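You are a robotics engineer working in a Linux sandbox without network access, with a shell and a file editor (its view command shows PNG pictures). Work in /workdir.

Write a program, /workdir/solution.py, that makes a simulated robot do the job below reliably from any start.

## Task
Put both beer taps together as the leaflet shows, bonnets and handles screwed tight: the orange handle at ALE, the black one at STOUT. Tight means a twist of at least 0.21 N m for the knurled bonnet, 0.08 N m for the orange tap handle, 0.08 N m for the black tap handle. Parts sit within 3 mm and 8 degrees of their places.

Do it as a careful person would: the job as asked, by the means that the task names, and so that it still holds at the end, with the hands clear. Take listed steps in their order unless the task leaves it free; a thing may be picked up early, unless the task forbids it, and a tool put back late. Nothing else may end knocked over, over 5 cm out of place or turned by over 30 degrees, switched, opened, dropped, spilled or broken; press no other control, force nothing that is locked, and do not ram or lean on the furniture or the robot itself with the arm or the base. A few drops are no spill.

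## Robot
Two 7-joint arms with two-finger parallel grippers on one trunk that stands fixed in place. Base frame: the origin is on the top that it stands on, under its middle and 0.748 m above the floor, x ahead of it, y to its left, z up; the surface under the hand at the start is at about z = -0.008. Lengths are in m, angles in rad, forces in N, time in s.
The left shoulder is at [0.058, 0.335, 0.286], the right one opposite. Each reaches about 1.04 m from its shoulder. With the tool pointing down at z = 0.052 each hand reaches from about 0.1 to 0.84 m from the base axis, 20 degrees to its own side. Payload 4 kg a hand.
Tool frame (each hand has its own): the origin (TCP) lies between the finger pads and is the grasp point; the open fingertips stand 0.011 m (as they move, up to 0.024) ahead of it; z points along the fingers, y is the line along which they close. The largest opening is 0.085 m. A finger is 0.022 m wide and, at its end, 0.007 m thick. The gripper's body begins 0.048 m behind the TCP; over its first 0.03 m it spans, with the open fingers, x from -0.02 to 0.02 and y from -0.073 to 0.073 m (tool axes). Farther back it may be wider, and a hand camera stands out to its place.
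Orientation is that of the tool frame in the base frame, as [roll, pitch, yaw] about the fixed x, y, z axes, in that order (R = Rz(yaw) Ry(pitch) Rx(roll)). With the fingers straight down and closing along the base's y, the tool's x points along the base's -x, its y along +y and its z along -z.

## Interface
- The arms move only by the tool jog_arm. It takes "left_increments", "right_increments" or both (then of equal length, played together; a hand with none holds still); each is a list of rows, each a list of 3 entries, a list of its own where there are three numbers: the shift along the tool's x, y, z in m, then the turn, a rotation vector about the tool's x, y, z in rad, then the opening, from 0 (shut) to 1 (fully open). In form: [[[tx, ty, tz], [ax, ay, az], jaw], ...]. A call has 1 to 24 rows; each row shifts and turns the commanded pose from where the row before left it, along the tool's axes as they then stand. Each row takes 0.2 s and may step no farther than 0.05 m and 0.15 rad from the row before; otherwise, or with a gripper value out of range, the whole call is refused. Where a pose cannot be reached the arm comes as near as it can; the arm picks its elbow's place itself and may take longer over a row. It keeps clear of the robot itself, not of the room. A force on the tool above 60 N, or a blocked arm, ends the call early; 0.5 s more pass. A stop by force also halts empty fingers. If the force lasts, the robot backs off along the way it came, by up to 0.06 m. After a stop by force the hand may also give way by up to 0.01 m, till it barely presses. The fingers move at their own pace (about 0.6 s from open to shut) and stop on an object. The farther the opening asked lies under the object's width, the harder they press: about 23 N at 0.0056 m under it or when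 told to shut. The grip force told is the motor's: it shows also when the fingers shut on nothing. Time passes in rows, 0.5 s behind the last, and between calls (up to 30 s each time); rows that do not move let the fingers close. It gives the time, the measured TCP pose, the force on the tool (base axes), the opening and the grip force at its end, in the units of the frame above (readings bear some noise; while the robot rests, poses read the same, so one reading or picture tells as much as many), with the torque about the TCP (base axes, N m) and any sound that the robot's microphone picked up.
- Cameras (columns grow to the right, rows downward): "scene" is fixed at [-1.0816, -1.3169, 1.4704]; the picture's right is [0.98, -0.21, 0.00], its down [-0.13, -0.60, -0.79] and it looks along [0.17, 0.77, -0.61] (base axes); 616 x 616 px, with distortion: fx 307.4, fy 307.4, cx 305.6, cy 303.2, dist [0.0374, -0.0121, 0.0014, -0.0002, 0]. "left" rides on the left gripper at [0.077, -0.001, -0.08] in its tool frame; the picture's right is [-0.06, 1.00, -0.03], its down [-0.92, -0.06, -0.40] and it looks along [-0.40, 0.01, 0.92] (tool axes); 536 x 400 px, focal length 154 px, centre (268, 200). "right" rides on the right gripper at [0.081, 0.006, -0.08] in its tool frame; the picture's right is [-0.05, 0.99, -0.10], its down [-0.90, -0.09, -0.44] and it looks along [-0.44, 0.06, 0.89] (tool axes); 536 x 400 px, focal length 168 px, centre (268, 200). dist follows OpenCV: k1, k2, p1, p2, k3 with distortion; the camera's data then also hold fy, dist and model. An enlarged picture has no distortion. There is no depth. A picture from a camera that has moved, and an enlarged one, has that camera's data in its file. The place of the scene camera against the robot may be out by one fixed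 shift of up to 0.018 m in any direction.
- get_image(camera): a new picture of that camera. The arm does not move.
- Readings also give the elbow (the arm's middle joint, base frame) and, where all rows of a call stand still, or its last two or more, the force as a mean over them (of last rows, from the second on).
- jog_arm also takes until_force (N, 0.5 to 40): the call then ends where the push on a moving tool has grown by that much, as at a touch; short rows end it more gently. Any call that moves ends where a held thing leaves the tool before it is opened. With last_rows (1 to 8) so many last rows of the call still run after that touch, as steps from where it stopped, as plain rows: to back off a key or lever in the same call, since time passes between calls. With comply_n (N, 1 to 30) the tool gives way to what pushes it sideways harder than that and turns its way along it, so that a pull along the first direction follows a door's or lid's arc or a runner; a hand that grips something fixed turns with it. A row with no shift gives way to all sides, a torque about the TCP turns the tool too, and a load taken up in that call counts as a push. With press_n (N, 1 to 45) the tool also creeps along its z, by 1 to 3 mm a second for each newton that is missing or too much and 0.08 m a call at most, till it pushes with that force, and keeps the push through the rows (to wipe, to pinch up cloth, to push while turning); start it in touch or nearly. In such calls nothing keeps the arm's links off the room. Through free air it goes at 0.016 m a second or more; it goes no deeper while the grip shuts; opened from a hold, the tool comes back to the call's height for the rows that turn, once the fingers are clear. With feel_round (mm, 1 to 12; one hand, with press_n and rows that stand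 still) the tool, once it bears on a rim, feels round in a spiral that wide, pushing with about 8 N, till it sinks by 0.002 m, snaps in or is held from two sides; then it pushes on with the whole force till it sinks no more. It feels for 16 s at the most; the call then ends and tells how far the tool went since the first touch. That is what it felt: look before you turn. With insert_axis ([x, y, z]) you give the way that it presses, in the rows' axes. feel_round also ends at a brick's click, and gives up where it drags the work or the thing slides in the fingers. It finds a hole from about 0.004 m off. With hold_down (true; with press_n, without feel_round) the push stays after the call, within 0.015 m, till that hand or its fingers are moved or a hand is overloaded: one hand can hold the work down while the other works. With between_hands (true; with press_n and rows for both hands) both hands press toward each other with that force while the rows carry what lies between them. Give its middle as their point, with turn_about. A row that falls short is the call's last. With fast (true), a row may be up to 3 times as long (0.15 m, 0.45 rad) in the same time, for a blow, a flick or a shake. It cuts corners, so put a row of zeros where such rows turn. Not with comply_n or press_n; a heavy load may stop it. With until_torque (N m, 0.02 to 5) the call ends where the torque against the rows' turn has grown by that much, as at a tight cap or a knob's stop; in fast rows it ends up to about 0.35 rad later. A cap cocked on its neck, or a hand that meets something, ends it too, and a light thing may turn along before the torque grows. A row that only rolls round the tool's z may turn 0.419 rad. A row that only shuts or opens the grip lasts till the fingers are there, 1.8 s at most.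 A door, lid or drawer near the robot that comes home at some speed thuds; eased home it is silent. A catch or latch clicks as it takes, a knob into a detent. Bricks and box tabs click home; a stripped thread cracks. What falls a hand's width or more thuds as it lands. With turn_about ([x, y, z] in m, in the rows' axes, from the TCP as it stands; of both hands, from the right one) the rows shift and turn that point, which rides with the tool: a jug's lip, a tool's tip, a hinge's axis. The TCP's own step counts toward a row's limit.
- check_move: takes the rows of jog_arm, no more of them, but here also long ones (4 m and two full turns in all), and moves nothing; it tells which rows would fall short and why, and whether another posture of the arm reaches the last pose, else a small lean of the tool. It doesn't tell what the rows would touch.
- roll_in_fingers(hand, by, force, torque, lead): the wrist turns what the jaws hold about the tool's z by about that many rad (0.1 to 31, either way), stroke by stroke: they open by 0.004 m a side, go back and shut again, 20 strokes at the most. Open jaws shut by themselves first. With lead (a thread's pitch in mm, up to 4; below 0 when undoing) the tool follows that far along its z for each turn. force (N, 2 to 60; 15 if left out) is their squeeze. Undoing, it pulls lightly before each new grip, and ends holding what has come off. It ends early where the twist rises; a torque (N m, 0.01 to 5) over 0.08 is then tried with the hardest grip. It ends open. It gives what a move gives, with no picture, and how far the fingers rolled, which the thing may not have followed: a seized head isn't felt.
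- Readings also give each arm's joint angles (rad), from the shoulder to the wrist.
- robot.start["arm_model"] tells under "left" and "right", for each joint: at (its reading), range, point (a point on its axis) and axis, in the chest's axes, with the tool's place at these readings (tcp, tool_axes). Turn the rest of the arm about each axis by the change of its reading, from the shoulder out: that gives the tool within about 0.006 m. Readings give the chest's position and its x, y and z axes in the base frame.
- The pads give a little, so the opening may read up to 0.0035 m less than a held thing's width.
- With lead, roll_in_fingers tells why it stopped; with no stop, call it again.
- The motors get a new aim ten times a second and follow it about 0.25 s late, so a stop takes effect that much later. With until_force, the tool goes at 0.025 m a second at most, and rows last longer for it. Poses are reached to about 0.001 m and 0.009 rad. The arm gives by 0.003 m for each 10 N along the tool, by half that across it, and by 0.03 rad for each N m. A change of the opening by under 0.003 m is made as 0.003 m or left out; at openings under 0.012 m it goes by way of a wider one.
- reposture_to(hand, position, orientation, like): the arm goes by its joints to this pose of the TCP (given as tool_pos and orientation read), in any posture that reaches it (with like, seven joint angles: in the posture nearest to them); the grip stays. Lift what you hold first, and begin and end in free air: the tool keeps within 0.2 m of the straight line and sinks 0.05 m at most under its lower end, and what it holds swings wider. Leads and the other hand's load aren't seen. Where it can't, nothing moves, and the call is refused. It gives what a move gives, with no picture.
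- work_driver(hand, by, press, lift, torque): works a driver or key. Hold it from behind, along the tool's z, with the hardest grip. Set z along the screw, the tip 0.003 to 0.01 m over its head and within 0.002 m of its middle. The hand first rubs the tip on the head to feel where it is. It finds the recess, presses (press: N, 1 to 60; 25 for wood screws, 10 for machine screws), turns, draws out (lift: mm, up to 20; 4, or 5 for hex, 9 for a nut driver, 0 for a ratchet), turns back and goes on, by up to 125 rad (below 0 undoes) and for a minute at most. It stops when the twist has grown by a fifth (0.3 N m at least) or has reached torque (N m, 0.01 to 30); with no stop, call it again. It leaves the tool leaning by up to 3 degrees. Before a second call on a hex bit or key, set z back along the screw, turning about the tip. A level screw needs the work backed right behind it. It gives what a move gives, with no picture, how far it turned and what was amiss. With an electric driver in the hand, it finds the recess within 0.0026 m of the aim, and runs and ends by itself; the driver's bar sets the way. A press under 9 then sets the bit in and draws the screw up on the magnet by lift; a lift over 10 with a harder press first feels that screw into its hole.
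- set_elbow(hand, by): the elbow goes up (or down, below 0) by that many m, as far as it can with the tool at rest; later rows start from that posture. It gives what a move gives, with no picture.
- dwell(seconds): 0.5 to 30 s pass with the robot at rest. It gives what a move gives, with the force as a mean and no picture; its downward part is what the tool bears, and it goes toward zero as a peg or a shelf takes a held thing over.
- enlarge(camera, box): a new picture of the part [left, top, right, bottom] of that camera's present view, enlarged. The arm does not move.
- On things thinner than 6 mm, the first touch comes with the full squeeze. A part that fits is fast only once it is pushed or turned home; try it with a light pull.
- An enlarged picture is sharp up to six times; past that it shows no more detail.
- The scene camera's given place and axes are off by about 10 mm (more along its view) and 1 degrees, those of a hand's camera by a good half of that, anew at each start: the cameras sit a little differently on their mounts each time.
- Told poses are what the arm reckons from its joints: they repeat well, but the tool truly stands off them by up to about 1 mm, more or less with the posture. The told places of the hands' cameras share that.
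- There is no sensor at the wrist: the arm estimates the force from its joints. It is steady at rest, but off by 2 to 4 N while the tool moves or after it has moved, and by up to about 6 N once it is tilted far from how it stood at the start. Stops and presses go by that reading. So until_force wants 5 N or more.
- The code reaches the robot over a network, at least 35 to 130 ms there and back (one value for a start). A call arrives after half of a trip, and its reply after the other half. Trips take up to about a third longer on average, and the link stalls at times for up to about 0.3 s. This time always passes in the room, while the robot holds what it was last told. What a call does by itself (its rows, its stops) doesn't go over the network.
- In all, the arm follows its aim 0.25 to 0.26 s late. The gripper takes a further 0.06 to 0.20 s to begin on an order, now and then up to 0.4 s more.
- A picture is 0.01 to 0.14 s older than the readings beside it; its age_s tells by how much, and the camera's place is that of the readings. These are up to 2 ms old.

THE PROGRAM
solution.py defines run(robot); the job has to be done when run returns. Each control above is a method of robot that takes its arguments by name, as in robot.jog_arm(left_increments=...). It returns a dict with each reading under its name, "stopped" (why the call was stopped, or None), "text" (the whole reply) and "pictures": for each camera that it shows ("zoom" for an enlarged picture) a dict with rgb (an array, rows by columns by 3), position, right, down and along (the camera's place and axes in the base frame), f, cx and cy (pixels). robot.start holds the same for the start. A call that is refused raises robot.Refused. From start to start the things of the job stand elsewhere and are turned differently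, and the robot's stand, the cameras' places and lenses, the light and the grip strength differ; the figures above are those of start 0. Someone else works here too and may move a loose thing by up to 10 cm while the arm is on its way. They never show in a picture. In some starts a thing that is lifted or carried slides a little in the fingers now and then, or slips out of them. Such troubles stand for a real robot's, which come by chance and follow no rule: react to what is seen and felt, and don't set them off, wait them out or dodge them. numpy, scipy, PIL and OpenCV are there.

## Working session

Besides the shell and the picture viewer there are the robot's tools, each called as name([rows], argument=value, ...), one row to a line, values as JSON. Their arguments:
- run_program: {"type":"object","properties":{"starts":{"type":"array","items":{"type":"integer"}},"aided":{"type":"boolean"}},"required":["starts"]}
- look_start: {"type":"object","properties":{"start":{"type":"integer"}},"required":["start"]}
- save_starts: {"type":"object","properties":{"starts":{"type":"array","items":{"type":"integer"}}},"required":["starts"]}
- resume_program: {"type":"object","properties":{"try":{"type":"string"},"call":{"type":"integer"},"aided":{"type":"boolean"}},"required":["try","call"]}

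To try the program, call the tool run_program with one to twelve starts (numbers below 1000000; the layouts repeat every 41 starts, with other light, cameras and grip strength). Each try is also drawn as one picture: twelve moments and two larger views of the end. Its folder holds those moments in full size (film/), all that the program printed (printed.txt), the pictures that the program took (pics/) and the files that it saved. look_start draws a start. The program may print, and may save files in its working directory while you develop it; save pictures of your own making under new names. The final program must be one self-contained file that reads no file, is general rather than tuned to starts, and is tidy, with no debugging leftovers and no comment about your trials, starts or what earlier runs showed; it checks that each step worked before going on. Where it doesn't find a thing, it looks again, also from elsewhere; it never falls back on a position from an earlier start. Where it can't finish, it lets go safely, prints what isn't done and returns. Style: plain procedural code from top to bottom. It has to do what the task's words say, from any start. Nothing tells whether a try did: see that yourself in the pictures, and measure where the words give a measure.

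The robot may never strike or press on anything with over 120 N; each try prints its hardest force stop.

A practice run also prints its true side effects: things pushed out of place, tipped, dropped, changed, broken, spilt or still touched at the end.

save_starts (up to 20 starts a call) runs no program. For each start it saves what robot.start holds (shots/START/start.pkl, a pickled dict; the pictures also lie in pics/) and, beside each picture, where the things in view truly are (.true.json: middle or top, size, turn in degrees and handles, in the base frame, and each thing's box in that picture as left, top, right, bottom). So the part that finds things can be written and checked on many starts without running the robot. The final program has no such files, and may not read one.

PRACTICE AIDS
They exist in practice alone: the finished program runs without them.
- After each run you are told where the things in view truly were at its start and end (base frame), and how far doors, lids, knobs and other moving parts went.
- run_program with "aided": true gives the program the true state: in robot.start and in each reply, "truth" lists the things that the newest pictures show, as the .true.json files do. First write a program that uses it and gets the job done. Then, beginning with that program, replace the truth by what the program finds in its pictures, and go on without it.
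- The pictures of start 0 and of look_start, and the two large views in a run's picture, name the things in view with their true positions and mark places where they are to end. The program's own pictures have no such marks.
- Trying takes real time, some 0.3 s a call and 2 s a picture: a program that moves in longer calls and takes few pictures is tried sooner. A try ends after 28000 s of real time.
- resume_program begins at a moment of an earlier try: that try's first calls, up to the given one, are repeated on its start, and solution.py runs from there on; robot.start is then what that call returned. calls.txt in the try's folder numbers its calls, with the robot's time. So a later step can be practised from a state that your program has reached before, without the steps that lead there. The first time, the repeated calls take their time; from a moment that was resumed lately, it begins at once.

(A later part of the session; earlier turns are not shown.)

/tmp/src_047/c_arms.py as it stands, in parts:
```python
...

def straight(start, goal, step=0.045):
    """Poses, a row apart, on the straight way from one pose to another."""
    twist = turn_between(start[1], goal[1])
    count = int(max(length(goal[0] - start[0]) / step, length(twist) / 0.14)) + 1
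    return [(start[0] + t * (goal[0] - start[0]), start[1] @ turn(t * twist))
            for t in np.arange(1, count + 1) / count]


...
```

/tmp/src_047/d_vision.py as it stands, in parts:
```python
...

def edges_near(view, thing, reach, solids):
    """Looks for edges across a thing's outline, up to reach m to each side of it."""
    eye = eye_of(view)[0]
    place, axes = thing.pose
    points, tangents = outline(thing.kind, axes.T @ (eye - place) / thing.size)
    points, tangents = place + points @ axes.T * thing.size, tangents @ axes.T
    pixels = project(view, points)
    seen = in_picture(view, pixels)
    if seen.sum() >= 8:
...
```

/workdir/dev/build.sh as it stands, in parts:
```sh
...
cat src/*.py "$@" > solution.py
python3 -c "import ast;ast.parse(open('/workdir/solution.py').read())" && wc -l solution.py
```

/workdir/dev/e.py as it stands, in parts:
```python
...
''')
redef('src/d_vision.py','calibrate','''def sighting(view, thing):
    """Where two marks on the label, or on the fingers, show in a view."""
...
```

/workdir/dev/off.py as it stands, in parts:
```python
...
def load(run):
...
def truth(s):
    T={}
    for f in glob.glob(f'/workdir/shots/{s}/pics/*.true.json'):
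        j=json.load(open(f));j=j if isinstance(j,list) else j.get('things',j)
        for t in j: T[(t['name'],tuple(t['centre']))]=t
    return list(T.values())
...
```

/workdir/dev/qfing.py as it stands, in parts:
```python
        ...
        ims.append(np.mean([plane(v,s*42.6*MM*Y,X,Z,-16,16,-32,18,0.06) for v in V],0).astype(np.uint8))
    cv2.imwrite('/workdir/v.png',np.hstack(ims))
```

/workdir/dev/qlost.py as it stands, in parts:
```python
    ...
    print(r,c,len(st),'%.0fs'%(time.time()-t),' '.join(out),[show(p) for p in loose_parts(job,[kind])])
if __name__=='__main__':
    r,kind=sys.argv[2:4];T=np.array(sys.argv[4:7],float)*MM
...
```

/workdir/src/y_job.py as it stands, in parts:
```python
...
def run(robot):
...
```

```bash
cd /workdir && python3 - <<'EOF'
import re
def ren(f,fn,a,b):
    f='/workdir/'+f;s=open(f).read();i=s.index('def %s('%fn);j=s.index('\n\n\n',i)
    open(f,'w').write(s[:i]+re.sub(r'\b%s\b'%a,b,s[i:j])+s[j:])
ren('src/c_arms.py','rolled','missing','to_go')
ren('src/c_arms.py','straight','twist','turning')
ren('src/d_vision.py','edges_near','rise','contrast')
ren('src/d_vision.py','edges_near','line','scan')
ren('src/f_find.py','plan_of','rise','slope')
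EOF
sh dev/build.sh; awk 'length>120' solution.py; diff -r /tmp/src_047 src | grep '^>'
```

```text
2056 solution.py
>     to_go = roll - posture(hand, place, axes)[0][..., 6]
>     return axes @ turn(to_go[..., None] * Z)
>     turning = turn_between(start[1], goal[1])
>     count = int(max(length(goal[0] - start[0]) / step, length(turning) / 0.14)) + 1
>     return [(start[0] + t * (goal[0] - start[0]), start[1] @ turn(t * turning))
>     scan = pixels[:, None] + steps[:, None] * across[:, None]
>     before, on, after = (sample(view.image, scan + k * along[:, None]) for k in (-1.5, 0, 1.5))
>     contrast = length(profile[:, 2:] - profile[:, :-2])
>     left, peak, right = contrast[:, :-2], contrast[:, 1:-1], contrast[:, 2:]
>         slope = cv2.Sobel(image, -1, 1, 0, scale=0.125) + 1j * cv2.Sobel(image, -1, 0, 1, scale=0.125)
>         slope = np.sum(slope[inside] ** 2, axis=1)
>         field[inside], shows[inside] = slope / (np.abs(slope) + (3 * view.grain) ** 2), 1
>         print(f"The {arm.load.kind} has slipped out of the {arm.hand} hand.")
>         left_out = ", ".join(STEPS[len(tap.parts):])
>         print(f"Not done at {tap.name}: {left_out}." if left_out else f"{tap.name} is put together.")
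>             if kind in TIGHT:
>                 verdict = "is tight" if part.borne >= TIGHT[kind] else "may not be tight"
>                 print(f"  The {kind} {verdict}: it bore {part.borne:.2f} N m.")
```

```bash
cd /workdir && cat src/*.py | cmp - solution.py && echo "final build in place" && md5sum solution.py && ls runs | tail -2
```

```text
final build in place
bdf4a636d9a409838211248e343e7f42  solution.py
046_start65
047_start59
```

run_program(starts=[40,205,206,207,208,209,210,211,212,213,224,225])

```text
start 40: the program ran to its end; ended at 1751 s after 1132 calls; force stops 0; side effects: none; picture: runs/048_start40/film.png
truly, at the start (base frame, m): tap lever middle [0.281, 0.311, 0.028], turned -87.0 degrees; bearing washer middle [0.219, 0.317, 0.02], turned -100.0 degrees; brass collar middle [0.455, 0.117, -0.005], turned 117.0 degrees; tap lever middle [0.347, -0.226, 0.028], turned 88.0 degrees; bearing washer middle [0.286, -0.214, 0.02], turned 103.0 degrees; brass collar middle [0.433, -0.276, -0.005], turned 55.0 degrees; knurled bonnet middle [0.242, 0.224, 0.018], turned -106.0 degrees; orange tap handle middle [0.326, -0.307, 0.063], turned 38.0 degrees; knurled bonnet middle [0.25, -0.148, -0.001], turned 51.0 degrees; black tap handle middle [0.354, 0.172, 0.003], turned 84.0 degrees; drying board middle [0.254, 0.263, 0.006], turned -85.0 degrees; tap leaflet middle [0.633, 0.057, 0.131], turned -80.0 degrees; drying board middle [0.315, -0.272, 0.006], turned -92.0 degrees
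truly, at the end (base frame, m): brass collar middle [0.334, 0.042, 0.097], turned 106.0 degrees; tap lever middle [0.334, 0.042, 0.087], turned 89.0 degrees; bearing washer middle [0.334, 0.042, 0.086], turned 136.0 degrees; brass collar middle [0.332, -0.077, 0.097], turned 97.0 degrees; knurled bonnet middle [0.332, -0.077, 0.083], turned 135.0 degrees; orange tap handle middle [0.326, -0.307, 0.063], turned 38.0 degrees; knurled bonnet middle [0.334, 0.042, 0.083], turned -57.0 degrees; black tap handle middle [0.354, 0.172, 0.003], turned 83.0 degrees; drying board middle [0.315, -0.271, 0.006], turned -92.0 degrees
Not done at ALE: handle.
  The bonnet is tight: it bore 0.26 N m.
Not done at STOUT: handle.
  The bonnet is tight: it bore 0.33 N m.

start 205: the program ran to its end; ended at 1220 s after 609 calls; force stops 0; side effects: none; picture: runs/048_start205/film.png
truly, at the start (base frame, m): tap lever middle [0.409, 0.261, 0.029], turned 68.0 degrees; bearing washer middle [0.357, 0.292, 0.02], turned -117.0 degrees; brass collar middle [0.294, 0.327, -0.003], turned 1.0 degrees; tap lever middle [0.374, -0.293, 0.029], turned 78.0 degrees; bearing washer middle [0.317, -0.271, 0.02], turned -116.0 degrees; brass collar middle [0.344, -0.057, -0.003], turned -145.0 degrees; knurled bonnet middle [0.185, 0.22, 0.0], turned -23.0 degrees; orange tap handle middle [0.503, -0.368, 0.004], turned -4.0 degrees; knurled bonnet middle [0.151, -0.272, 0.0], turned -36.0 degrees; black tap handle middle [0.444, 0.143, 0.004], turned -170.0 degrees; drying board middle [0.364, 0.23, 0.007], turned -112.0 degrees; tap leaflet middle [0.571, -0.06, 0.126], turned -97.0 degrees; drying board middle [0.335, -0.331, 0.007], turned -102.0 degrees
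truly, at the end (base frame, m): brass collar middle [0.254, -0.115, 0.095], turned -24.0 degrees; tap lever middle [0.263, 0.001, 0.085], turned 82.0 degrees; bearing washer middle [0.254, -0.114, 0.084], turned -76.0 degrees; knurled bonnet middle [0.263, 0.001, 0.081], turned -174.0 degrees; orange tap handle middle [0.263, 0.002, 0.153], turned 71.0 degrees; knurled bonnet middle [0.254, -0.115, 0.081], turned 164.0 degrees; black tap handle middle [0.254, -0.115, 0.153], turned 54.0 degrees; drying board middle [0.335, -0.331, 0.007], turned -102.0 degrees; tap leaflet middle [0.571, -0.06, 0.126], turned -97.0 degrees
ALE is put together.
  The bonnet is tight: it bore 0.33 N m.
  The orange handle is tight: it bore 0.42 N m.
STOUT is put together.
  The bonnet is tight: it bore 0.32 N m.
  The black handle is tight: it bore 0.17 N m.

start 206: the program ran to its end; ended at 1276 s after 681 calls; force stops 0; side effects: none; picture: runs/048_start206/film.png
truly, at the start (base frame, m): tap lever middle [0.15, 0.212, 0.035], turned -95.0 degrees; brass collar middle [0.316, -0.096, 0.001], turned 175.0 degrees; tap lever middle [0.297, -0.249, 0.035], turned 97.0 degrees; bearing washer middle [0.233, -0.246, 0.026], turned -83.0 degrees; orange tap handle middle [0.391, -0.272, 0.009], turned -138.0 degrees; knurled bonnet middle [0.224, -0.194, 0.01], turned 64.0 degrees; black tap handle middle [0.165, 0.061, 0.009], turned 94.0 degrees; tap leaflet middle [0.537, -0.114, 0.125], turned -94.0 degrees; drying board middle [0.271, -0.3, 0.012], turned -83.0 degrees; drying board middle [0.111, 0.171, 0.012], turned -100.0 degrees
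truly, at the end (base frame, m): brass collar middle [0.214, -0.157, 0.106], turned 144.0 degrees; tap lever middle [0.214, -0.157, 0.095], turned 92.0 degrees; brass collar middle [0.202, -0.035, 0.106], turned 38.0 degrees; orange tap handle middle [0.201, -0.035, 0.167], turned -76.0 degrees; knurled bonnet middle [0.214, -0.157, 0.091], turned -13.0 degrees; black tap handle middle [0.214, -0.157, 0.167], turned -118.0 degrees; drying board middle [0.111, 0.172, 0.012], turned -101.0 degrees
ALE is put together.
  The bonnet is tight: it bore 0.29 N m.
  The orange handle is tight: it bore 0.20 N m.
STOUT is put together.
  The bonnet is tight: it bore 0.30 N m.
  The black handle is tight: it bore 0.22 N m.

start 207: the program ran to its end; ended at 1151 s after 788 calls; force stops 0; side effects: none; picture: runs/048_start207/film.png
truly, at the start (base frame, m): tap lever middle [0.267, 0.329, 0.034], turned 99.0 degrees; bearing washer middle [0.205, 0.33, 0.025], turned -92.0 degrees; brass collar middle [0.338, 0.19, 0.002], turned -140.0 degrees; tap lever middle [0.405, -0.241, 0.034], turned 69.0 degrees; bearing washer middle [0.351, -0.21, 0.025], turned 66.0 degrees; brass collar middle [0.167, -0.195, 0.002], turned 90.0 degrees; knurled bonnet middle [0.232, 0.242, 0.023], turned 35.0 degrees; orange tap handle middle [0.328, -0.377, 0.018], turned -62.0 degrees; knurled bonnet middle [0.175, -0.278, 0.005], turned -141.0 degrees; black tap handle middle [0.416, 0.15, 0.009], turned 126.0 degrees; tap leaflet middle [0.606, -0.128, 0.136], turned -101.0 degrees; drying board middle [0.36, -0.273, 0.012], turned -110.0 degrees; drying board middle [0.243, 0.279, 0.012], turned -81.0 degrees
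truly, at the end (base frame, m): brass collar middle [0.29, -0.081, 0.102], turned 166.0 degrees; tap lever middle [0.3, 0.037, 0.092], turned 83.0 degrees; bearing washer middle [0.3, 0.036, 0.09], turned 104.0 degrees; brass collar middle [0.3, 0.037, 0.102], turned 105.0 degrees; knurled bonnet middle [0.299, 0.037, 0.088], turned 147.0 degrees; orange tap handle middle [0.116, -0.321, 0.009], turned -174.0 degrees; knurled bonnet middle [0.289, -0.081, 0.088], turned 15.0 degrees; black tap handle middle [0.416, 0.15, 0.009], turned 126.0 degrees; drying board middle [0.36, -0.273, 0.012], turned -110.0 degrees; tap leaflet middle [0.606, -0.128, 0.136], turned -101.0 degrees
The washer has slipped out of the right hand.
The orange handle has slipped out of the right hand.
Not done at ALE: handle.
  The bonnet is tight: it bore 0.31 N m.
Not done at STOUT: handle.
  The bonnet is tight: it bore 0.38 N m.

start 208: the program ran to its end; ended at 1211 s after 568 calls; force stops 0; side effects: none; picture: runs/048_start208/film.png
truly, at the start (base frame, m): tap lever middle [0.368, 0.217, 0.026], turned 91.0 degrees; bearing washer middle [0.312, 0.225, 0.018], turned -95.0 degrees; brass collar middle [0.401, -0.16, -0.004], turned -138.0 degrees; tap lever middle [0.214, -0.318, 0.026], turned 87.0 degrees; brass collar middle [0.394, -0.324, -0.004], turned -102.0 degrees; knurled bonnet middle [0.204, 0.11, -0.001], turned 133.0 degrees; orange tap handle middle [0.33, -0.363, 0.003], turned 7.0 degrees; knurled bonnet middle [0.265, -0.187, -0.001], turned -48.0 degrees; black tap handle middle [0.376, 0.058, 0.003], turned 121.0 degrees; tap leaflet middle [0.589, -0.041, 0.133], turned -85.0 degrees; drying board middle [0.341, 0.174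, 0.005], turned -89.0 degrees; drying board middle [0.183, -0.357, 0.005], turned -95.0 degrees
truly, at the end (base frame, m): tap lever middle [0.289, -0.12, 0.079], turned 84.0 degrees; bearing washer middle [0.29, -0.12, 0.078], turned -100.0 degrees; brass collar middle [0.289, -0.12, 0.088], turned -57.0 degrees; knurled bonnet middle [0.294, -0.012, 0.075], turned -116.0 degrees; orange tap handle middle [0.295, -0.012, 0.143], turned 6.0 degrees; knurled bonnet middle [0.289, -0.12, 0.075], turned 33.0 degrees; black tap handle middle [0.289, -0.12, 0.143], turned -159.0 degrees; tap leaflet middle [0.589, -0.041, 0.133], turned -85.0 degrees; drying board middle [0.183, -0.357, 0.005], turned -95.0 degrees
ALE is put together.
  The bonnet is tight: it bore 0.33 N m.
  The orange handle is tight: it bore 0.15 N m.
STOUT is put together.
  The bonnet is tight: it bore 0.30 N m.
  The black handle is tight: it bore 0.21 N m.

start 209: the program ran to its end; ended at 1132 s after 599 calls; force stops 0; side effects: none; picture: runs/048_start209/film.png
truly, at the start (base frame, m): tap lever middle [0.352, 0.292, 0.025], turned -47.0 degrees; bearing washer middle [0.308, 0.256, 0.017], turned 122.0 degrees; brass collar middle [0.282, 0.029, 0.0], turned -162.0 degrees; tap lever middle [0.306, -0.183, 0.025], turned 112.0 degrees; bearing washer middle [0.251, -0.196, 0.017], turned -51.0 degrees; brass collar middle [0.415, -0.212, -0.005], turned 17.0 degrees; knurled bonnet middle [0.358, 0.228, 0.015], turned 152.0 degrees; orange tap handle middle [0.369, -0.321, 0.011], turned -28.0 degrees; knurled bonnet middle [0.277, -0.298, 0.015], turned -67.0 degrees; black tap handle middle [0.448, 0.2, 0.013], turned -13.0 degrees; tap leaflet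 middle [0.549, -0.059, 0.115], turned -81.0 degrees; drying board middle [0.364, 0.243, 0.004], turned -42.0 degrees; drying board middle [0.296, -0.232, 0.004], turned -68.0 degrees
truly, at the end (base frame, m): brass collar middle [0.321, -0.018, 0.086], turned -110.0 degrees; tap lever middle [0.317, 0.09, 0.078], turned 89.0 degrees; bearing washer middle [0.321, -0.018, 0.076], turned -25.0 degrees; brass collar middle [0.317, 0.09, 0.086], turned 48.0 degrees; knurled bonnet middle [0.317, 0.09, 0.074], turned 80.0 degrees; orange tap handle middle [0.317, 0.09, 0.141], turned -148.0 degrees; knurled bonnet middle [0.321, -0.018, 0.074], turned -88.0 degrees; black tap handle middle [0.321, -0.018, 0.141], turned 125.0 degrees; drying board middle [0.296, -0.232, 0.004], turned -68.0 degrees; tap leaflet middle [0.549, -0.059, 0.115], turned -81.0 degrees
ALE is put together.
  The bonnet is tight: it bore 0.25 N m.
  The orange handle is tight: it bore 0.16 N m.
STOUT is put together.
  The bonnet is tight: it bore 0.30 N m.
  The black handle is tight: it bore 0.13 N m.

start 210: the program ran to its end; ended at 1203 s after 604 calls; force stops 0; side effects: none; picture: runs/048_start210/film.png
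truly, at the start (base frame, m): tap lever middle [0.339, 0.38, 0.028], turned 111.0 degrees; bearing washer middle [0.278, 0.367, 0.019], turned 94.0 degrees; brass collar middle [0.272, 0.222, -0.005], turned 35.0 degrees; tap lever middle [0.321, -0.155, 0.028], turned 103.0 degrees; bearing washer middle [0.259, -0.159, 0.019], turned -92.0 degrees; brass collar middle [0.207, -0.035, -0.005], turned -36.0 degrees; knurled bonnet middle [0.157, 0.309, -0.001], turned 6.0 degrees; orange tap handle middle [0.289, -0.335, 0.002], turned -98.0 degrees; knurled bonnet middle [0.23, -0.27, -0.001], turned -55.0 degrees; black tap handle middle [0.367, 0.281, 0.021], turned 55.0 degrees; tap leaflet middle [0.579, 0.0, 0.124], turned -72.0 degrees; drying board middle [0.327, 0.326, 0.005], turned -69.0 degrees; drying board middle [0.302, -0.207, 0.005], turned -77.0 degrees
truly, at the end (base frame, m): brass collar middle [0.316, -0.011, 0.097], turned 16.0 degrees; tap lever middle [0.305, 0.108, 0.087], turned 91.0 degrees; bearing washer middle [0.306, 0.108, 0.085], turned -52.0 degrees; brass collar middle [0.306, 0.108, 0.097], turned 1.0 degrees; knurled bonnet middle [0.316, -0.011, 0.083], turned 121.0 degrees; orange tap handle middle [0.305, 0.108, 0.157], turned -169.0 degrees; knurled bonnet middle [0.305, 0.108, 0.083], turned -72.0 degrees; black tap handle middle [0.316, -0.011, 0.157], turned 112.0 degrees; drying board middle [0.302, -0.207, 0.005], turned -77.0 degrees
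ALE is put together.
  The bonnet is tight: it bore 0.28 N m.
  The orange handle is tight: it bore 0.20 N m.
STOUT is put together.
  The bonnet is tight: it bore 0.27 N m.
  The black handle is tight: it bore 0.22 N m.

start 211: the program ran to its end; ended at 1272 s after 582 calls; force stops 0; side effects: none; picture: runs/048_start211/film.png
truly, at the start (base frame, m): tap lever middle [0.303, 0.216, 0.03], turned 80.0 degrees; bearing washer middle [0.241, 0.237, 0.021], turned 82.0 degrees; tap lever middle [0.336, -0.288, 0.03], turned 81.0 degrees; bearing washer middle [0.274, -0.268, 0.021], turned -96.0 degrees; brass collar middle [0.199, -0.437, -0.004], turned 179.0 degrees; knurled bonnet middle [0.283, 0.289, 0.0], turned -60.0 degrees; orange tap handle middle [0.423, -0.381, 0.004], turned 174.0 degrees; knurled bonnet middle [0.273, -0.218, 0.0], turned -115.0 degrees; black tap handle middle [0.35, 0.104, 0.013], turned -83.0 degrees; tap leaflet middle [0.54, -0.081, 0.124], turned -88.0 degrees; drying board middle [0.263, 0.173, 0.007], turned -100.0 degrees; drying board middle [0.297, -0.331, 0.007], turned -99.0 degrees
truly, at the end (base frame, m): brass collar middle [0.232, -0.019, 0.102], turned -32.0 degrees; tap lever middle [0.232, -0.019, 0.091], turned 90.0 degrees; bearing washer middle [0.233, -0.019, 0.09], turned -75.0 degrees; brass collar middle [0.241, -0.143, 0.102], turned -85.0 degrees; knurled bonnet middle [0.232, -0.019, 0.087], turned 50.0 degrees; orange tap handle middle [0.232, -0.019, 0.164], turned -179.0 degrees; knurled bonnet middle [0.241, -0.142, 0.087], turned 16.0 degrees; black tap handle middle [0.241, -0.143, 0.164], turned -109.0 degrees; tap leaflet middle [0.54, -0.081, 0.124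], turned -88.0 degrees; drying board middle [0.298, -0.331, 0.007], turned -99.0 degrees
ALE is put together.
  The bonnet is tight: it bore 0.27 N m.
  The orange handle is tight: it bore 0.26 N m.
STOUT is put together.
  The bonnet is tight: it bore 0.41 N m.
  The black handle is tight: it bore 0.22 N m.

start 212: the program ran to its end; ended at 1239 s after 623 calls; force stops 0; side effects: none; picture: runs/048_start212/film.png
truly, at the start (base frame, m): tap lever middle [0.27, 0.297, 0.034], turned -75.0 degrees; bearing washer middle [0.207, 0.295, 0.025], turned 101.0 degrees; brass collar middle [0.187, -0.044, 0.001], turned 89.0 degrees; tap lever middle [0.323, -0.213, 0.034], turned 95.0 degrees; bearing washer middle [0.261, -0.209, 0.025], turned 84.0 degrees; brass collar middle [0.39, -0.247, 0.001], turned -54.0 degrees; orange tap handle middle [0.245, -0.397, 0.008], turned -101.0 degrees; knurled bonnet middle [0.193, -0.335, 0.004], turned -119.0 degrees; black tap handle middle [0.411, 0.149, 0.008], turned -96.0 degrees; tap leaflet middle [0.603, -0.112, 0.134], turned -87.0 degrees; drying board middle [0.297, -0.262, 0.011], turned -85.0 degrees; drying board middle [0.248, 0.246, 0.011], turned -79.0 degrees
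truly, at the end (base frame, m): brass collar middle [0.32, 0.046, 0.102], turned 103.0 degrees; tap lever middle [0.32, 0.046, 0.092], turned 80.0 degrees; bearing washer middle [0.319, 0.047, 0.091], turned 110.0 degrees; brass collar middle [0.307, -0.072, 0.102], turned -27.0 degrees; knurled bonnet middle [0.32, 0.046, 0.088], turned 13.0 degrees; orange tap handle middle [0.32, 0.046, 0.162], turned 29.0 degrees; knurled bonnet middle [0.307, -0.072, 0.088], turned -143.0 degrees; black tap handle middle [0.307, -0.072, 0.162], turned 46.0 degrees; drying board middle [0.297, -0.262, 0.011], turned -85.0 degrees; tap leaflet middle [0.603, -0.112, 0.134], turned -87.0 degrees
The washer has slipped out of the left hand.
ALE is put together.
  The bonnet is tight: it bore 0.36 N m.
  The orange handle is tight: it bore 0.19 N m.
STOUT is put together.
  The bonnet is tight: it bore 0.29 N m.
  The black handle is tight: it bore 0.69 N m.

start 213: the program ran to its end; ended at 1307 s after 600 calls; force stops 0; side effects: none; picture: runs/048_start213/film.png
truly, at the start (base frame, m): tap lever middle [0.283, 0.372, 0.035], turned 89.0 degrees; bearing washer middle [0.225, 0.383, 0.027], turned 86.0 degrees; brass collar middle [0.468, 0.314, 0.004], turned -114.0 degrees; tap lever middle [0.225, -0.115, 0.035], turned -84.0 degrees; bearing washer middle [0.166, -0.118, 0.027], turned 112.0 degrees; brass collar middle [0.401, -0.222, 0.004], turned 77.0 degrees; knurled bonnet middle [0.228, 0.328, 0.025], turned -115.0 degrees; orange tap handle middle [0.288, -0.208, 0.022], turned 42.0 degrees; knurled bonnet middle [0.101, -0.157, 0.007], turned -68.0 degrees; black tap handle middle [0.324, 0.194, 0.014], turned 130.0 degrees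; tap leaflet middle [0.586, 0.115, 0.13], turned -100.0 degrees; drying board middle [0.205, -0.164, 0.014], turned -78.0 degrees; drying board middle [0.253, 0.328, 0.014], turned -91.0 degrees
truly, at the end (base frame, m): brass collar middle [0.32, 0.003, 0.1], turned 180.0 degrees; tap lever middle [0.333, 0.116, 0.091], turned -100.0 degrees; bearing washer middle [0.332, 0.115, 0.089], turned 145.0 degrees; brass collar middle [0.333, 0.116, 0.1], turned 99.0 degrees; knurled bonnet middle [0.32, 0.003, 0.087], turned 146.0 degrees; orange tap handle middle [0.333, 0.115, 0.157], turned -49.0 degrees; knurled bonnet middle [0.333, 0.116, 0.087], turned 33.0 degrees; black tap handle middle [0.32, 0.004, 0.157], turned -109.0 degrees; drying board middle [0.205, -0.164, 0.014], turned -78.0 degrees
ALE is put together.
  The bonnet is tight: it bore 0.49 N m.
  The orange handle is tight: it bore 0.14 N m.
STOUT is put together.
  The bonnet is tight: it bore 0.28 N m.
  The black handle is tight: it bore 0.16 N m.

start 224: the program ran to its end; ended at 1270 s after 606 calls; force stops 0; side effects: none; picture: runs/048_start224/film.png
truly, at the start (base frame, m): tap lever middle [0.313, 0.191, 0.025], turned -94.0 degrees; bearing washer middle [0.258, 0.203, 0.017], turned -91.0 degrees; brass collar middle [0.373, -0.186, -0.005], turned 140.0 degrees; tap lever middle [0.246, -0.252, 0.025], turned 93.0 degrees; bearing washer middle [0.191, -0.248, 0.017], turned 104.0 degrees; brass collar middle [0.274, -0.431, -0.005], turned 100.0 degrees; knurled bonnet middle [0.18, 0.248, -0.002], turned -145.0 degrees; orange tap handle middle [0.215, -0.295, 0.018], turned -47.0 degrees; knurled bonnet middle [0.31, -0.175, 0.003], turned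 117.0 degrees; black tap handle middle [0.314, 0.145, 0.018], turned 77.0 degrees; tap leaflet middle [0.581, -0.056, 0.134], turned -67.0 degrees; drying board middle [0.283, 0.151, 0.004], turned -93.0 degrees; drying board middle [0.221, -0.298, 0.004], turned -87.0 degrees
truly, at the end (base frame, m): brass collar middle [0.294, -0.025, 0.086], turned 179.0 degrees; tap lever middle [0.306, -0.131, 0.077], turned 92.0 degrees; bearing washer middle [0.294, -0.025, 0.076], turned 135.0 degrees; brass collar middle [0.306, -0.131, 0.086], turned -178.0 degrees; knurled bonnet middle [0.294, -0.025, 0.074], turned 135.0 degrees; orange tap handle middle [0.294, -0.025, 0.14], turned -72.0 degrees; knurled bonnet middle [0.306, -0.131, 0.074], turned 95.0 degrees; black tap handle middle [0.306, -0.131, 0.14], turned -173.0 degrees; drying board middle [0.283, 0.151, 0.004], turned -93.0 degrees
ALE is put together.
  The bonnet is tight: it bore 0.26 N m.
  The orange handle is tight: it bore 0.13 N m.
STOUT is put together.
  The bonnet is tight: it bore 0.34 N m.
  The black handle is tight: it bore 0.15 N m.

start 225: the program ran to its end; ended at 1196 s after 601 calls; force stops 0; side effects: none; picture: runs/048_start225/film.png
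truly, at the start (base frame, m): tap lever middle [0.433, 0.239, 0.033], turned 75.0 degrees; bearing washer middle [0.378, 0.264, 0.025], turned 87.0 degrees; brass collar middle [0.406, 0.052, 0.004], turned -33.0 degrees; tap lever middle [0.407, -0.277, 0.033], turned 65.0 degrees; bearing washer middle [0.357, -0.243, 0.025], turned -112.0 degrees; brass collar middle [0.199, -0.104, 0.001], turned -112.0 degrees; knurled bonnet middle [0.232, 0.277, 0.005], turned -166.0 degrees; orange tap handle middle [0.348, -0.294, 0.026], turned 13.0 degrees; knurled bonnet middle [0.207, -0.207, 0.005], turned -176.0 degrees; black tap handle middle [0.329, 0.182, 0.025], turned 73.0 degrees; drying board middle [0.393, 0.203, 0.011], turned -105.0 degrees; tap leaflet middle [0.629, -0.137, 0.128], turned -92.0 degrees; drying board middle [0.361, -0.305, 0.011], turned -115.0 degrees
truly, at the end (base frame, m): brass collar middle [0.322, -0.082, 0.099], turned -71.0 degrees; tap lever middle [0.324, 0.034, 0.09], turned 85.0 degrees; bearing washer middle [0.322, -0.082, 0.088], turned -94.0 degrees; brass collar middle [0.324, 0.034, 0.099], turned -84.0 degrees; knurled bonnet middle [0.321, -0.082, 0.086], turned 19.0 degrees; orange tap handle middle [0.324, 0.034, 0.158], turned -144.0 degrees; knurled bonnet middle [0.324, 0.034, 0.086], turned 64.0 degrees; black tap handle middle [0.321, -0.082, 0.158], turned -151.0 degrees; drying board middle [0.393, 0.203, 0.011], turned -105.0 degrees
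ALE is put together.
  The bonnet is tight: it bore 0.26 N m.
  The orange handle is tight: it bore 0.18 N m.
STOUT is put together.
  The bonnet is tight: it bore 0.26 N m.
  The black handle is tight: it bore 0.17 N m.
```

View /workdir/runs/048_start40/film.png

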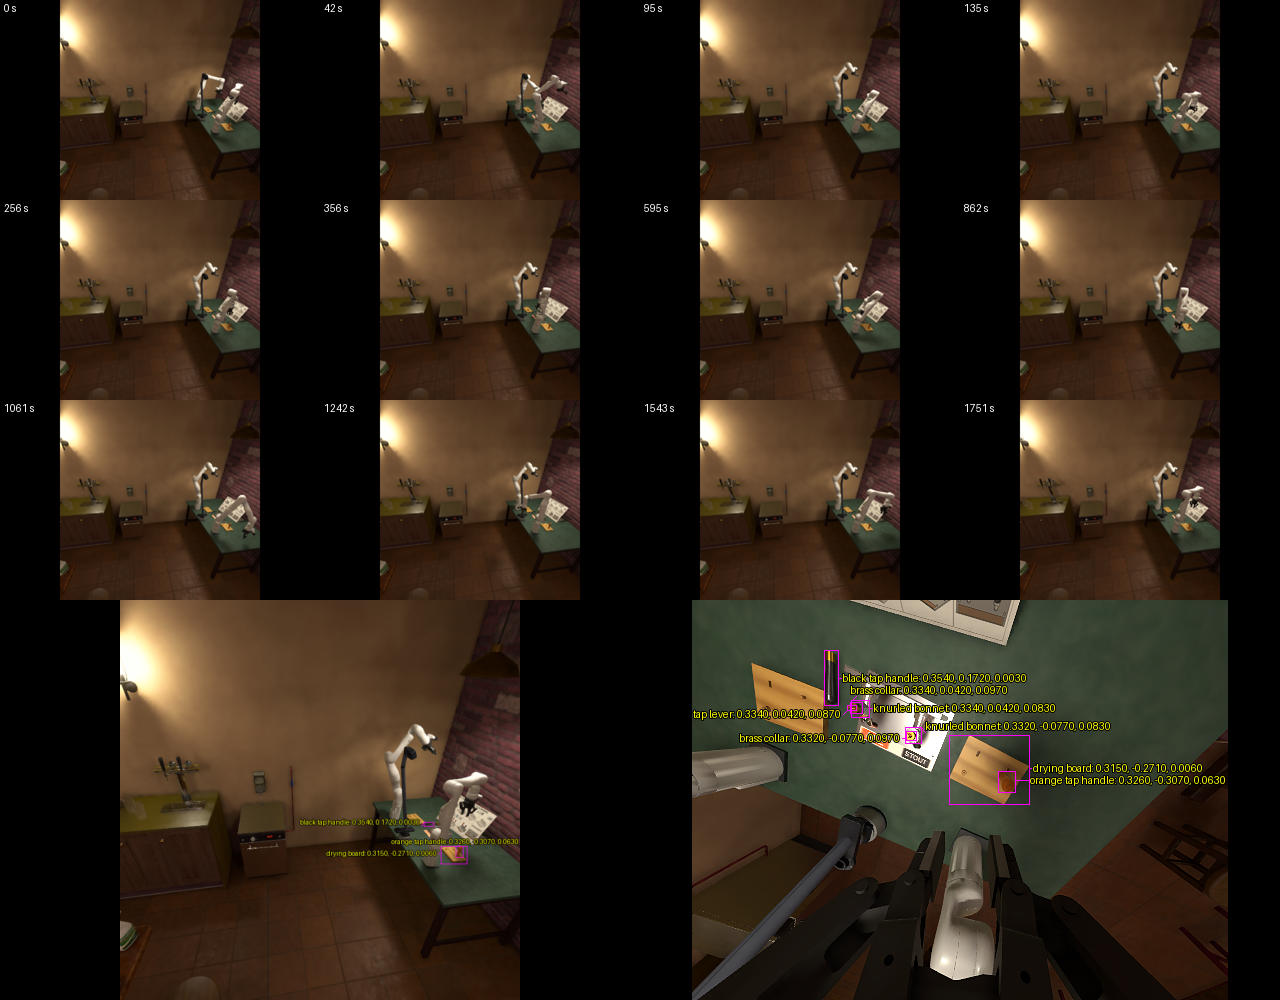

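```bash
cd /workdir; cp -r src /tmp/src_048; ls shots | tr '\n' ' '; echo; ls runs/048_start207; head -5 runs/048_start207/calls.txt; ls runs/048_start207/pics | tail -4; cat runs/048_start207/pics/$(ls runs/048_start207/pics | grep json | tail -1)
```

```text
0 1 10 11 12 13 14 15 16 17 18 19 2 20 21 22 23 24 25 26 27 28 29 3 30 31 32 33 34 35 36 37 38 39 4 5 6 7 8 9 
calls.txt
film
film.png
pics
printed.txt
solution.py
1 1.2 s jog_arm
2 2.4 s jog_arm
3 3.9 s set_elbow
4 4.0 s check_move
5 9.4 s jog_arm
815_zoom.json
815_zoom.png
818_zoom.json
818_zoom.png
{"position": [0.1579, -0.2514, 0.2083], "right": [0.0557, 0.9961, -0.068], "down": [0.9978, -0.058, -0.0313], "along": [-0.0352, -0.0661, -0.9972], "f": 798.9, "cx": 509.5, "cy": 326.8, "age_s": 0.049}
```

```bash
cd /workdir && cat > dev/near.py <<'EOF'
# near.py RUN x y z(mm) radius(mm) from to [max] : crops of all pictures that show a point -> v.png
import sys,glob,json,cv2,os,numpy as np
def crops(run,p,r,a,b,n=12):
    out=[]
    for f in sorted(glob.glob(f'/workdir/runs/{run}/pics/*.json'),key=lambda f:int(os.path.basename(f).split('_')[0])):
        k=int(os.path.basename(f).split('_')[0])
        if not a<=k<=b or 'true' in f or 'zoom' not in f: continue
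        c=json.load(open(f));l=(np.array(p)/1000-c['position'])@np.array([c['right'],c['down'],c['along']]).T
        u,v=l[:2]/l[2]*c['f']+[c['cx'],c['cy']];im=cv2.imread(f[:-4]+'png')
        if l[2]<0 or not(0<u<im.shape[1] and 0<v<im.shape[0]): continue
        s=120/(r/1000*c['f']/l[2]);im=cv2.warpAffine(im,np.array([[s,0,120-s*u],[0,s,120-s*v]]),(240,240),flags=cv2.INTER_CUBIC)
        im=(255*(im/255.)**.75).astype(np.uint8);cv2.putText(im,run.split('start')[1]+':%d'%k,(3,14),0,.5,(0,255,255));out.append(im)
    return [out[int(i)] for i in np.unique(np.linspace(0,len(out)-1,n).round())] if out else []
def save(ims,cols=5):
    while len(ims)%cols: ims.append(0*ims[0])
    cv2.imwrite('/workdir/v.png',np.vstack([np.hstack(ims[i:i+cols]) for i in range(0,len(ims),cols)]))
if __name__=='__main__':
    a=sys.argv;save(crops(a[1],[float(x) for x in a[2:5]],*[int(x) for x in a[5:]]))
EOF
cd dev && python3 -c "
from near import *
save(crops('048_start40',(326,-307,63),70,0,9999,10)+crops('048_start207',(116,-321,9),80,600,9999,10))"; awk '{print $1,$2,$4}' ../runs/048_start207/calls.txt | sed -n '560,800p' | grep -v check_move | awk '{printf "%s%s ", ($3==p?"":"| "$3" "), $1; p=$3}' | sed 's/jog_arm/J/g; s/enlarge/E/g'
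```

```text
| J 574 | E 575 | J 577 | E 578 | J 601 | E 602 | J 604 | E 605 | J 625 | E 626 | J 628 | E 629 | J 655 | E 656 | J 658 | E 659 | J 682 | E 683 | J 685 | E 686 | J 706 | E 707 | J 709 | E 710 | J 736 | E 737 | J 739 | E 740 | J 763 | E 764 | J 766 | E 767 | J 787 788 
```

View /workdir/v.png

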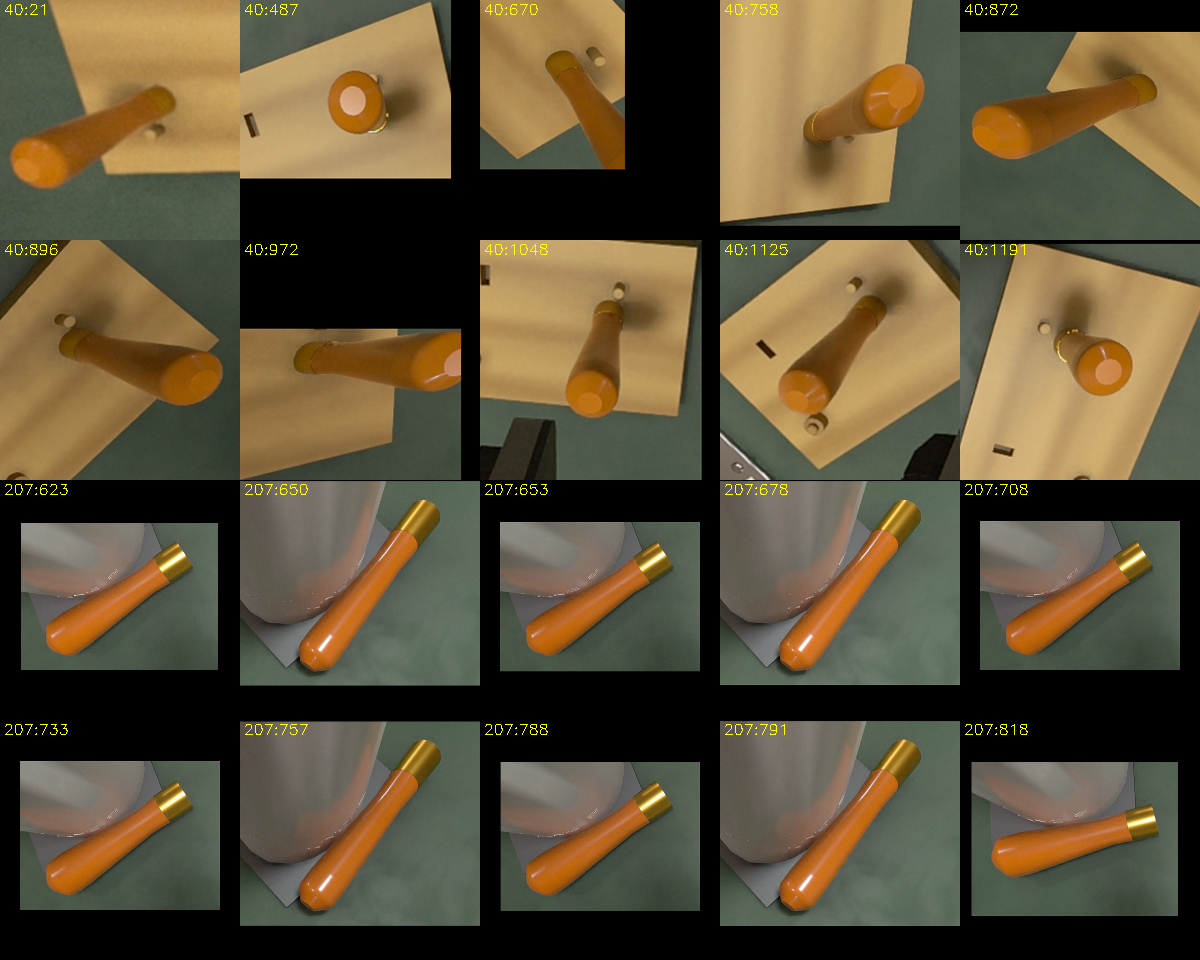

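save_starts(starts=[40,81,122,163,204,245,286,205,246,287,207,248,289,213,254,295])

```text
shots/40: start.pkl, pics/000_scene.true.json, pics/000_right.true.json, pics/000_left.true.json
shots/81: start.pkl, pics/000_scene.true.json, pics/000_right.true.json, pics/000_left.true.json
shots/122: start.pkl, pics/000_scene.true.json, pics/000_right.true.json, pics/000_left.true.json
shots/163: start.pkl, pics/000_scene.true.json, pics/000_right.true.json, pics/000_left.true.json
shots/204: start.pkl, pics/000_scene.true.json, pics/000_right.true.json, pics/000_left.true.json
shots/245: start.pkl, pics/000_scene.true.json, pics/000_right.true.json, pics/000_left.true.json
shots/286: start.pkl, pics/000_scene.true.json, pics/000_right.true.json, pics/000_left.true.json
shots/205: start.pkl, pics/000_scene.true.json, pics/000_right.true.json, pics/000_left.true.json
shots/246: start.pkl, pics/000_scene.true.json, pics/000_right.true.json, pics/000_left.true.json
shots/287: start.pkl, pics/000_scene.true.json, pics/000_right.true.json, pics/000_left.true.json
shots/207: start.pkl, pics/000_scene.true.json, pics/000_right.true.json, pics/000_left.true.json
shots/248: start.pkl, pics/000_scene.true.json, pics/000_right.true.json, pics/000_left.true.json
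shots/289: start.pkl, pics/000_scene.true.json, pics/000_right.true.json, pics/000_left.true.json
shots/213: start.pkl, pics/000_scene.true.json, pics/000_right.true.json, pics/000_left.true.json
shots/254: start.pkl, pics/000_scene.true.json, pics/000_right.true.json, pics/000_left.true.json
shots/295: start.pkl, pics/000_scene.true.json, pics/000_right.true.json, pics/000_left.true.json
```

```bash
cd /workdir/dev && python3 -c "
from off import *
for s in [40,81,122,163,204,245,286,0,205,246,287,2,207,248,289,8,213,254,295]:
    T=sorted(truth(s),key=lambda t:(t['name'],t['centre'][1]))
    print(s%41,s,' '.join('%s%s'%(t['name'][:2],tuple(int(round(x*1000)) for x in t['centre'])) for t in T if any(k in t['name'] for k in ('handle','bonnet','collar'))).replace(', ',','))
"; cat ../shots/40/pics/000_right.true.json | head -c 900; cat spy.py
```

```text
40 40 bl(354,172,3) br(433,-276,-5) br(455,117,-5) kn(250,-148,-1) kn(242,224,18) or(326,-307,63)
40 81 bl(354,172,3) br(433,-276,-5) br(455,117,-5) kn(250,-148,-1) kn(242,224,18) or(326,-307,63)
40 122 bl(354,172,3) br(433,-276,-5) br(454,117,-5) kn(250,-148,-1) kn(242,224,18) or(326,-307,63)
40 163 bl(354,172,3) br(433,-276,-5) br(455,117,-5) kn(250,-148,-1) kn(242,224,18) or(326,-307,63)
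40 204 bl(354,172,3) br(433,-276,-5) br(455,117,-5) kn(250,-148,-1) kn(242,224,18) or(326,-307,63)
40 245 bl(354,172,3) br(433,-276,-5) br(455,117,-5) kn(250,-148,-1) kn(242,224,18) or(326,-307,63)
40 286 bl(354,172,3) br(433,-276,-5) br(455,117,-5) kn(250,-148,-1) kn(242,224,18) or(326,-307,63)
0 0 bl(444,143,4) br(344,-57,-3) br(294,327,-3) kn(185,220,0) or(503,-368,4)
0 205 bl(444,143,4) br(344,-57,-3) br(294,327,-3) kn(151,-272,0) kn(185,220,0) or(503,-368,4)
0 246 bl(444,143,4) br(344,-57,-3) br(294,327,-3) kn(185,220,0) or(503,-368,4)
0 287 bl(444,143,4) br(344,-57,-3) br(294,327,-3) kn(151,-272,0) kn(185,220,0) or(503,-368,4)
2 2 bl(416,150,9) br(167,-195,2) br(338,190,2) kn(175,-278,5) kn(232,242,23) or(328,-377,18)
2 207 bl(416,150,9) br(167,-195,2) br(338,190,2) kn(175,-278,5) kn(232,242,23) or(328,-377,18)
2 248 bl(416,150,9) br(167,-195,2) br(338,190,2) kn(175,-278,5) kn(232,242,23) or(328,-377,18)
2 289 bl(416,150,9) br(338,190,2) kn(232,242,23) or(328,-377,18)
8 8 bl(324,194,14) br(401,-222,4) br(468,314,4) kn(101,-157,7) kn(228,328,25) or(288,-208,22)
8 213 bl(324,194,14) br(401,-222,4) br(468,314,4) kn(101,-157,7) kn(228,328,25) or(288,-208,22)
8 254 bl(324,194,14) br(401,-222,4) br(468,314,4) kn(228,328,25) or(288,-208,22)
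8 295 bl(324,194,14) br(401,-222,4) br(468,314,4) kn(101,-157,7) kn(228,328,25) or(288,-208,22)
{"time_s": 0.0, "things": [{"name": "tap lever", "centre": [0.281, 0.311, 0.028], "size": [0.014, 0.014, 0.062], "yaw": -87.0, "tilt": 0, "foot_top_z": [-0.002, 0.059], "box": [483, 69, 522, 84]}, {"name": "bearing washer", "centre": [0.219, 0.317, 0.02], "size": [0.02, 0.02, 0.005], "yaw": -100.0, "tilt": 0, "foot_top_z": [0.017, 0.022], "box": [507, 26, 525, 43]}, {"name": "brass collar", "centre": [0.455, 0.117, -0.005], "size": [0.019, 0.019, 0.01], "yaw": 117.0, "tilt": 0, "foot_top_z": [-0.01, 0.001], "box": [354, 159, 364, 167]}, {"name": "tap lever", "centre": [0.347, -0.226, 0.028], "size": [0.014, 0.014, 0.062], "yaw": 88.0, "tilt": 0, "foot_top_z": [-0.002, 0.059], "box": [209, 106, 221, 114]}, {"name": "bearing washer", "centre": [0.286, -0.214, 0.02], "size": [0.02, 0.02, 0.005], "yaw": 103.0, "tilt": 0, "foot_top_z": [0.017, 0.022], "box": [215, 71, 225, 83]}, {"name": "bra

# ================= development harness
import pickle, time, traceback, sys
np.set_printoptions(precision=4, suppress=True, linewidth=200)
SPY = Record(calls=0, file=None, truth={}, views=[], job=None, t0=time.process_time(), clock=0)
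def log(*a):
    if SPY.file is None: SPY.file = open('log.txt', 'w')
    SPY.file.write('[%d %.0f cpu%.0f] ' % (SPY.calls, SPY.clock, time.process_time() - SPY.t0) + ' '.join(str(x) for x in a) + '\n'); SPY.file.flush()
class Spy:
    def __init__(s, robot): s.r = robot; s.start = robot.start; s.Refused = robot.Refused
    def __getattr__(s, name):
        def call(**kw):
            SPY.calls += 1
            short = {k: (len(v) if 'increments' in k else np.round(v, 3).tolist() if isinstance(v, (list, float)) else v) for k, v in kw.items()}
            try: r = getattr(s.r, name)(**kw)
            except s.Refused as e:
                log('  REFUSED', name, short, e); raise
            SPY.clock = r.get('clock', SPY.clock)
            if 'truth' in r: SPY.last_truth = r['truth']
            if name == 'check_move':
                if 'fall short' in r['text']: log('  check', r['text'][:260].replace('\n', ' '))
            elif name not in ('enlarge', 'get_image'):
                h = kw.get('hand') or ('left' if 'left_increments' in kw else 'right')
                extra = [l for l in r['text'].split('\n') if l and not l.startswith(('left', 'right', 'chest', 'clock'))]
                log('  .', name, short, 'p', r[h + '_tool_pos'], 'F', r[h + '_wrist_force'], 'M', r[h + '_moment'], 'gap', r[h + '_finger_gap'], r[h + '_gripper_force'], 'el%.0f' % (100 * length(posture(h, np.array(r[h + '_tool_pos']), Rotation.from_euler('xyz', r[h + '_orientation']).as_matrix())[1] - r[h + '_elbow'])), '|', ' '.join(extra)[:400])
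            return r
        return call
_make_view = make_view
def make_view(picture, lens, blockers):
    v = _make_view(picture, lens, blockers); v.call = SPY.calls
    SPY.views.append(dict(call=SPY.calls, f=v.f, centre=v.centre, tool=v.tool, lens=lens, blockers=blockers, truth=getattr(SPY, 'last_truth', None)))
    return v
def checkpoint(job, name=''):
    def strip(x, memo):
        if id(x) in memo: return memo[id(x)]
        if isinstance(x, Record):
            y = memo[id(x)] = Record()
            for k, v in vars(x).items():
                if k not in ('robot', 'image', 'rgb', 'first_views'): setattr(y, k, strip(v, memo))
            return y
        if isinstance(x, (list, tuple)): return type(x)(strip(v, memo) for v in x)
        if isinstance(x, dict): return {k: strip(v, memo) for k, v in x.items() if k != 'pictures'}
        return x
    pickle.dump(strip(job, {}), open('state%d.pkl' % SPY.calls, 'wb')); log('CHECKPOINT', SPY.calls, name)
def show(t):
    a = t.pose[1]
    return '%s p %s z %s yaw %.1f size %.3f score %.2f seen %.1f' % (t.kind, (t.pose[0] * 1000).round(1), a[:, 2].round(3), np.degrees(np.arctan2(a[1, 0], a[0, 0])), t.size * 1000, getattr(t, 'score', 0), getattr(t, 'seen', 0))
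def truths(*names):
    return [(t['name'], t['centre'], t.get('yaw'), t.get('tilt')) for t in getattr(SPY, 'last_truth', []) if any(n in t['name'] for n in names)]
_run = run
def run(robot):
    robot = Spy(robot)
    try:
        if 'STATE' in globals():
            import base64
            import zlib
            STATE_CALL, job = min([(c, pickle.loads(zlib.decompress(base64.b64decode(s)))) for c, s in STATE], key=lambda p: sum(length(np.subtract(p[1].reading[h + '_tool_pos'], robot.start[h + '_tool_pos'])) for h in HANDS))
            job.robot = robot; vars(job).setdefault('empty_places', []); SPY.calls = STATE_CALL
        else:
            job = new_job(robot); SPY.views.clear()
        SPY.job = job
        test(job)
    except Exception:
        log(traceback.format_exc()); print(traceback.format_exc().splitlines()[-1])
    pickle.dump(SPY.views, open('views.pkl', 'wb'))
    if SPY.job: checkpoint(SPY.job, 'end')
```

```bash
cd /workdir/dev && python3 -c "
from off import *
import collections
D=collections.defaultdict(list)
for s in range(41):
    for t in truth(s): D[t['name']].append((t.get('tilt'),s))
for k,v in D.items():
    c=collections.Counter(t for t,s in v);print(k,sorted(c.items(),key=lambda x:x[0] or 0))
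"; cd ..; for r in runs/042*; do awk '/calibrate_camera/{n++} n<2 && /jog_arm/' $r/log.txt | sed -E 's/.* p \[[^,]*, [^,]*, ([^]]*)\].*/\1/' | sort -n | head -1; done | tr '\n' ' '
```

```text
tap lever [(0, 77), (5, 2)]
bearing washer [(0, 77)]
brass collar [(0, 78), (20, 1)]
knurled bonnet [(0, 69), (13, 3), (180, 2)]
orange tap handle [(0, 1), (75, 1), (78, 1), (85, 1), (86, 1), (87, 6), (88, 25), (100, 2), (101, 1), (102, 1), (105, 1)]
black tap handle [(0, 1), (78, 2), (84, 1), (85, 1), (87, 1), (88, 28), (89, 1), (96, 1), (100, 1), (101, 2), (105, 1), (106, 1)]
tap leaflet [(0, 41)]
drying board [(0, 78)]
0.1653 0.1665 0.167 0.1619 0.17 0.1555 0.1681 0.1604 0.1582 0.1656 0.1682 0.1713 
```

```bash
cd /workdir/dev && python3 -c "
from off import *
for s in range(41):
    for t in truth(s):
        if ('handle' in t['name'] and t['tilt']<70) or ('handle' not in t['name'] and t['tilt']>0): print(s,t['name'],t['centre'],t['tilt'])
"; ls -d ../runs/*_start{29,30,39,70,71,80,111,112,121,162} 2>/dev/null | tr '\n' ' '
```

```text
8 knurled bonnet [0.101, -0.157, 0.007] 180
10 black tap handle [0.32, 0.113, 0.065] 0
19 tap lever [0.247, -0.252, 0.025] 5
20 brass collar [0.406, 0.052, 0.004] 20
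29 tap lever [0.332, 0.24, 0.03] 5
29 knurled bonnet [0.266, -0.122, 0.006] 13
30 knurled bonnet [0.246, -0.14, 0.007] 13
32 knurled bonnet [0.167, -0.271, 0.003] 180
37 knurled bonnet [0.226, -0.184, 0.003] 13
40 orange tap handle [0.326, -0.307, 0.063] 0
../runs/020_start71 ../runs/020_start80 ../runs/021_start71 ../runs/021_start80 ../runs/023_start111 ../runs/023_start112 ../runs/023_start121 ../runs/027_start29 ../runs/027_start30 ../runs/027_start39 ../runs/028_start162 
```

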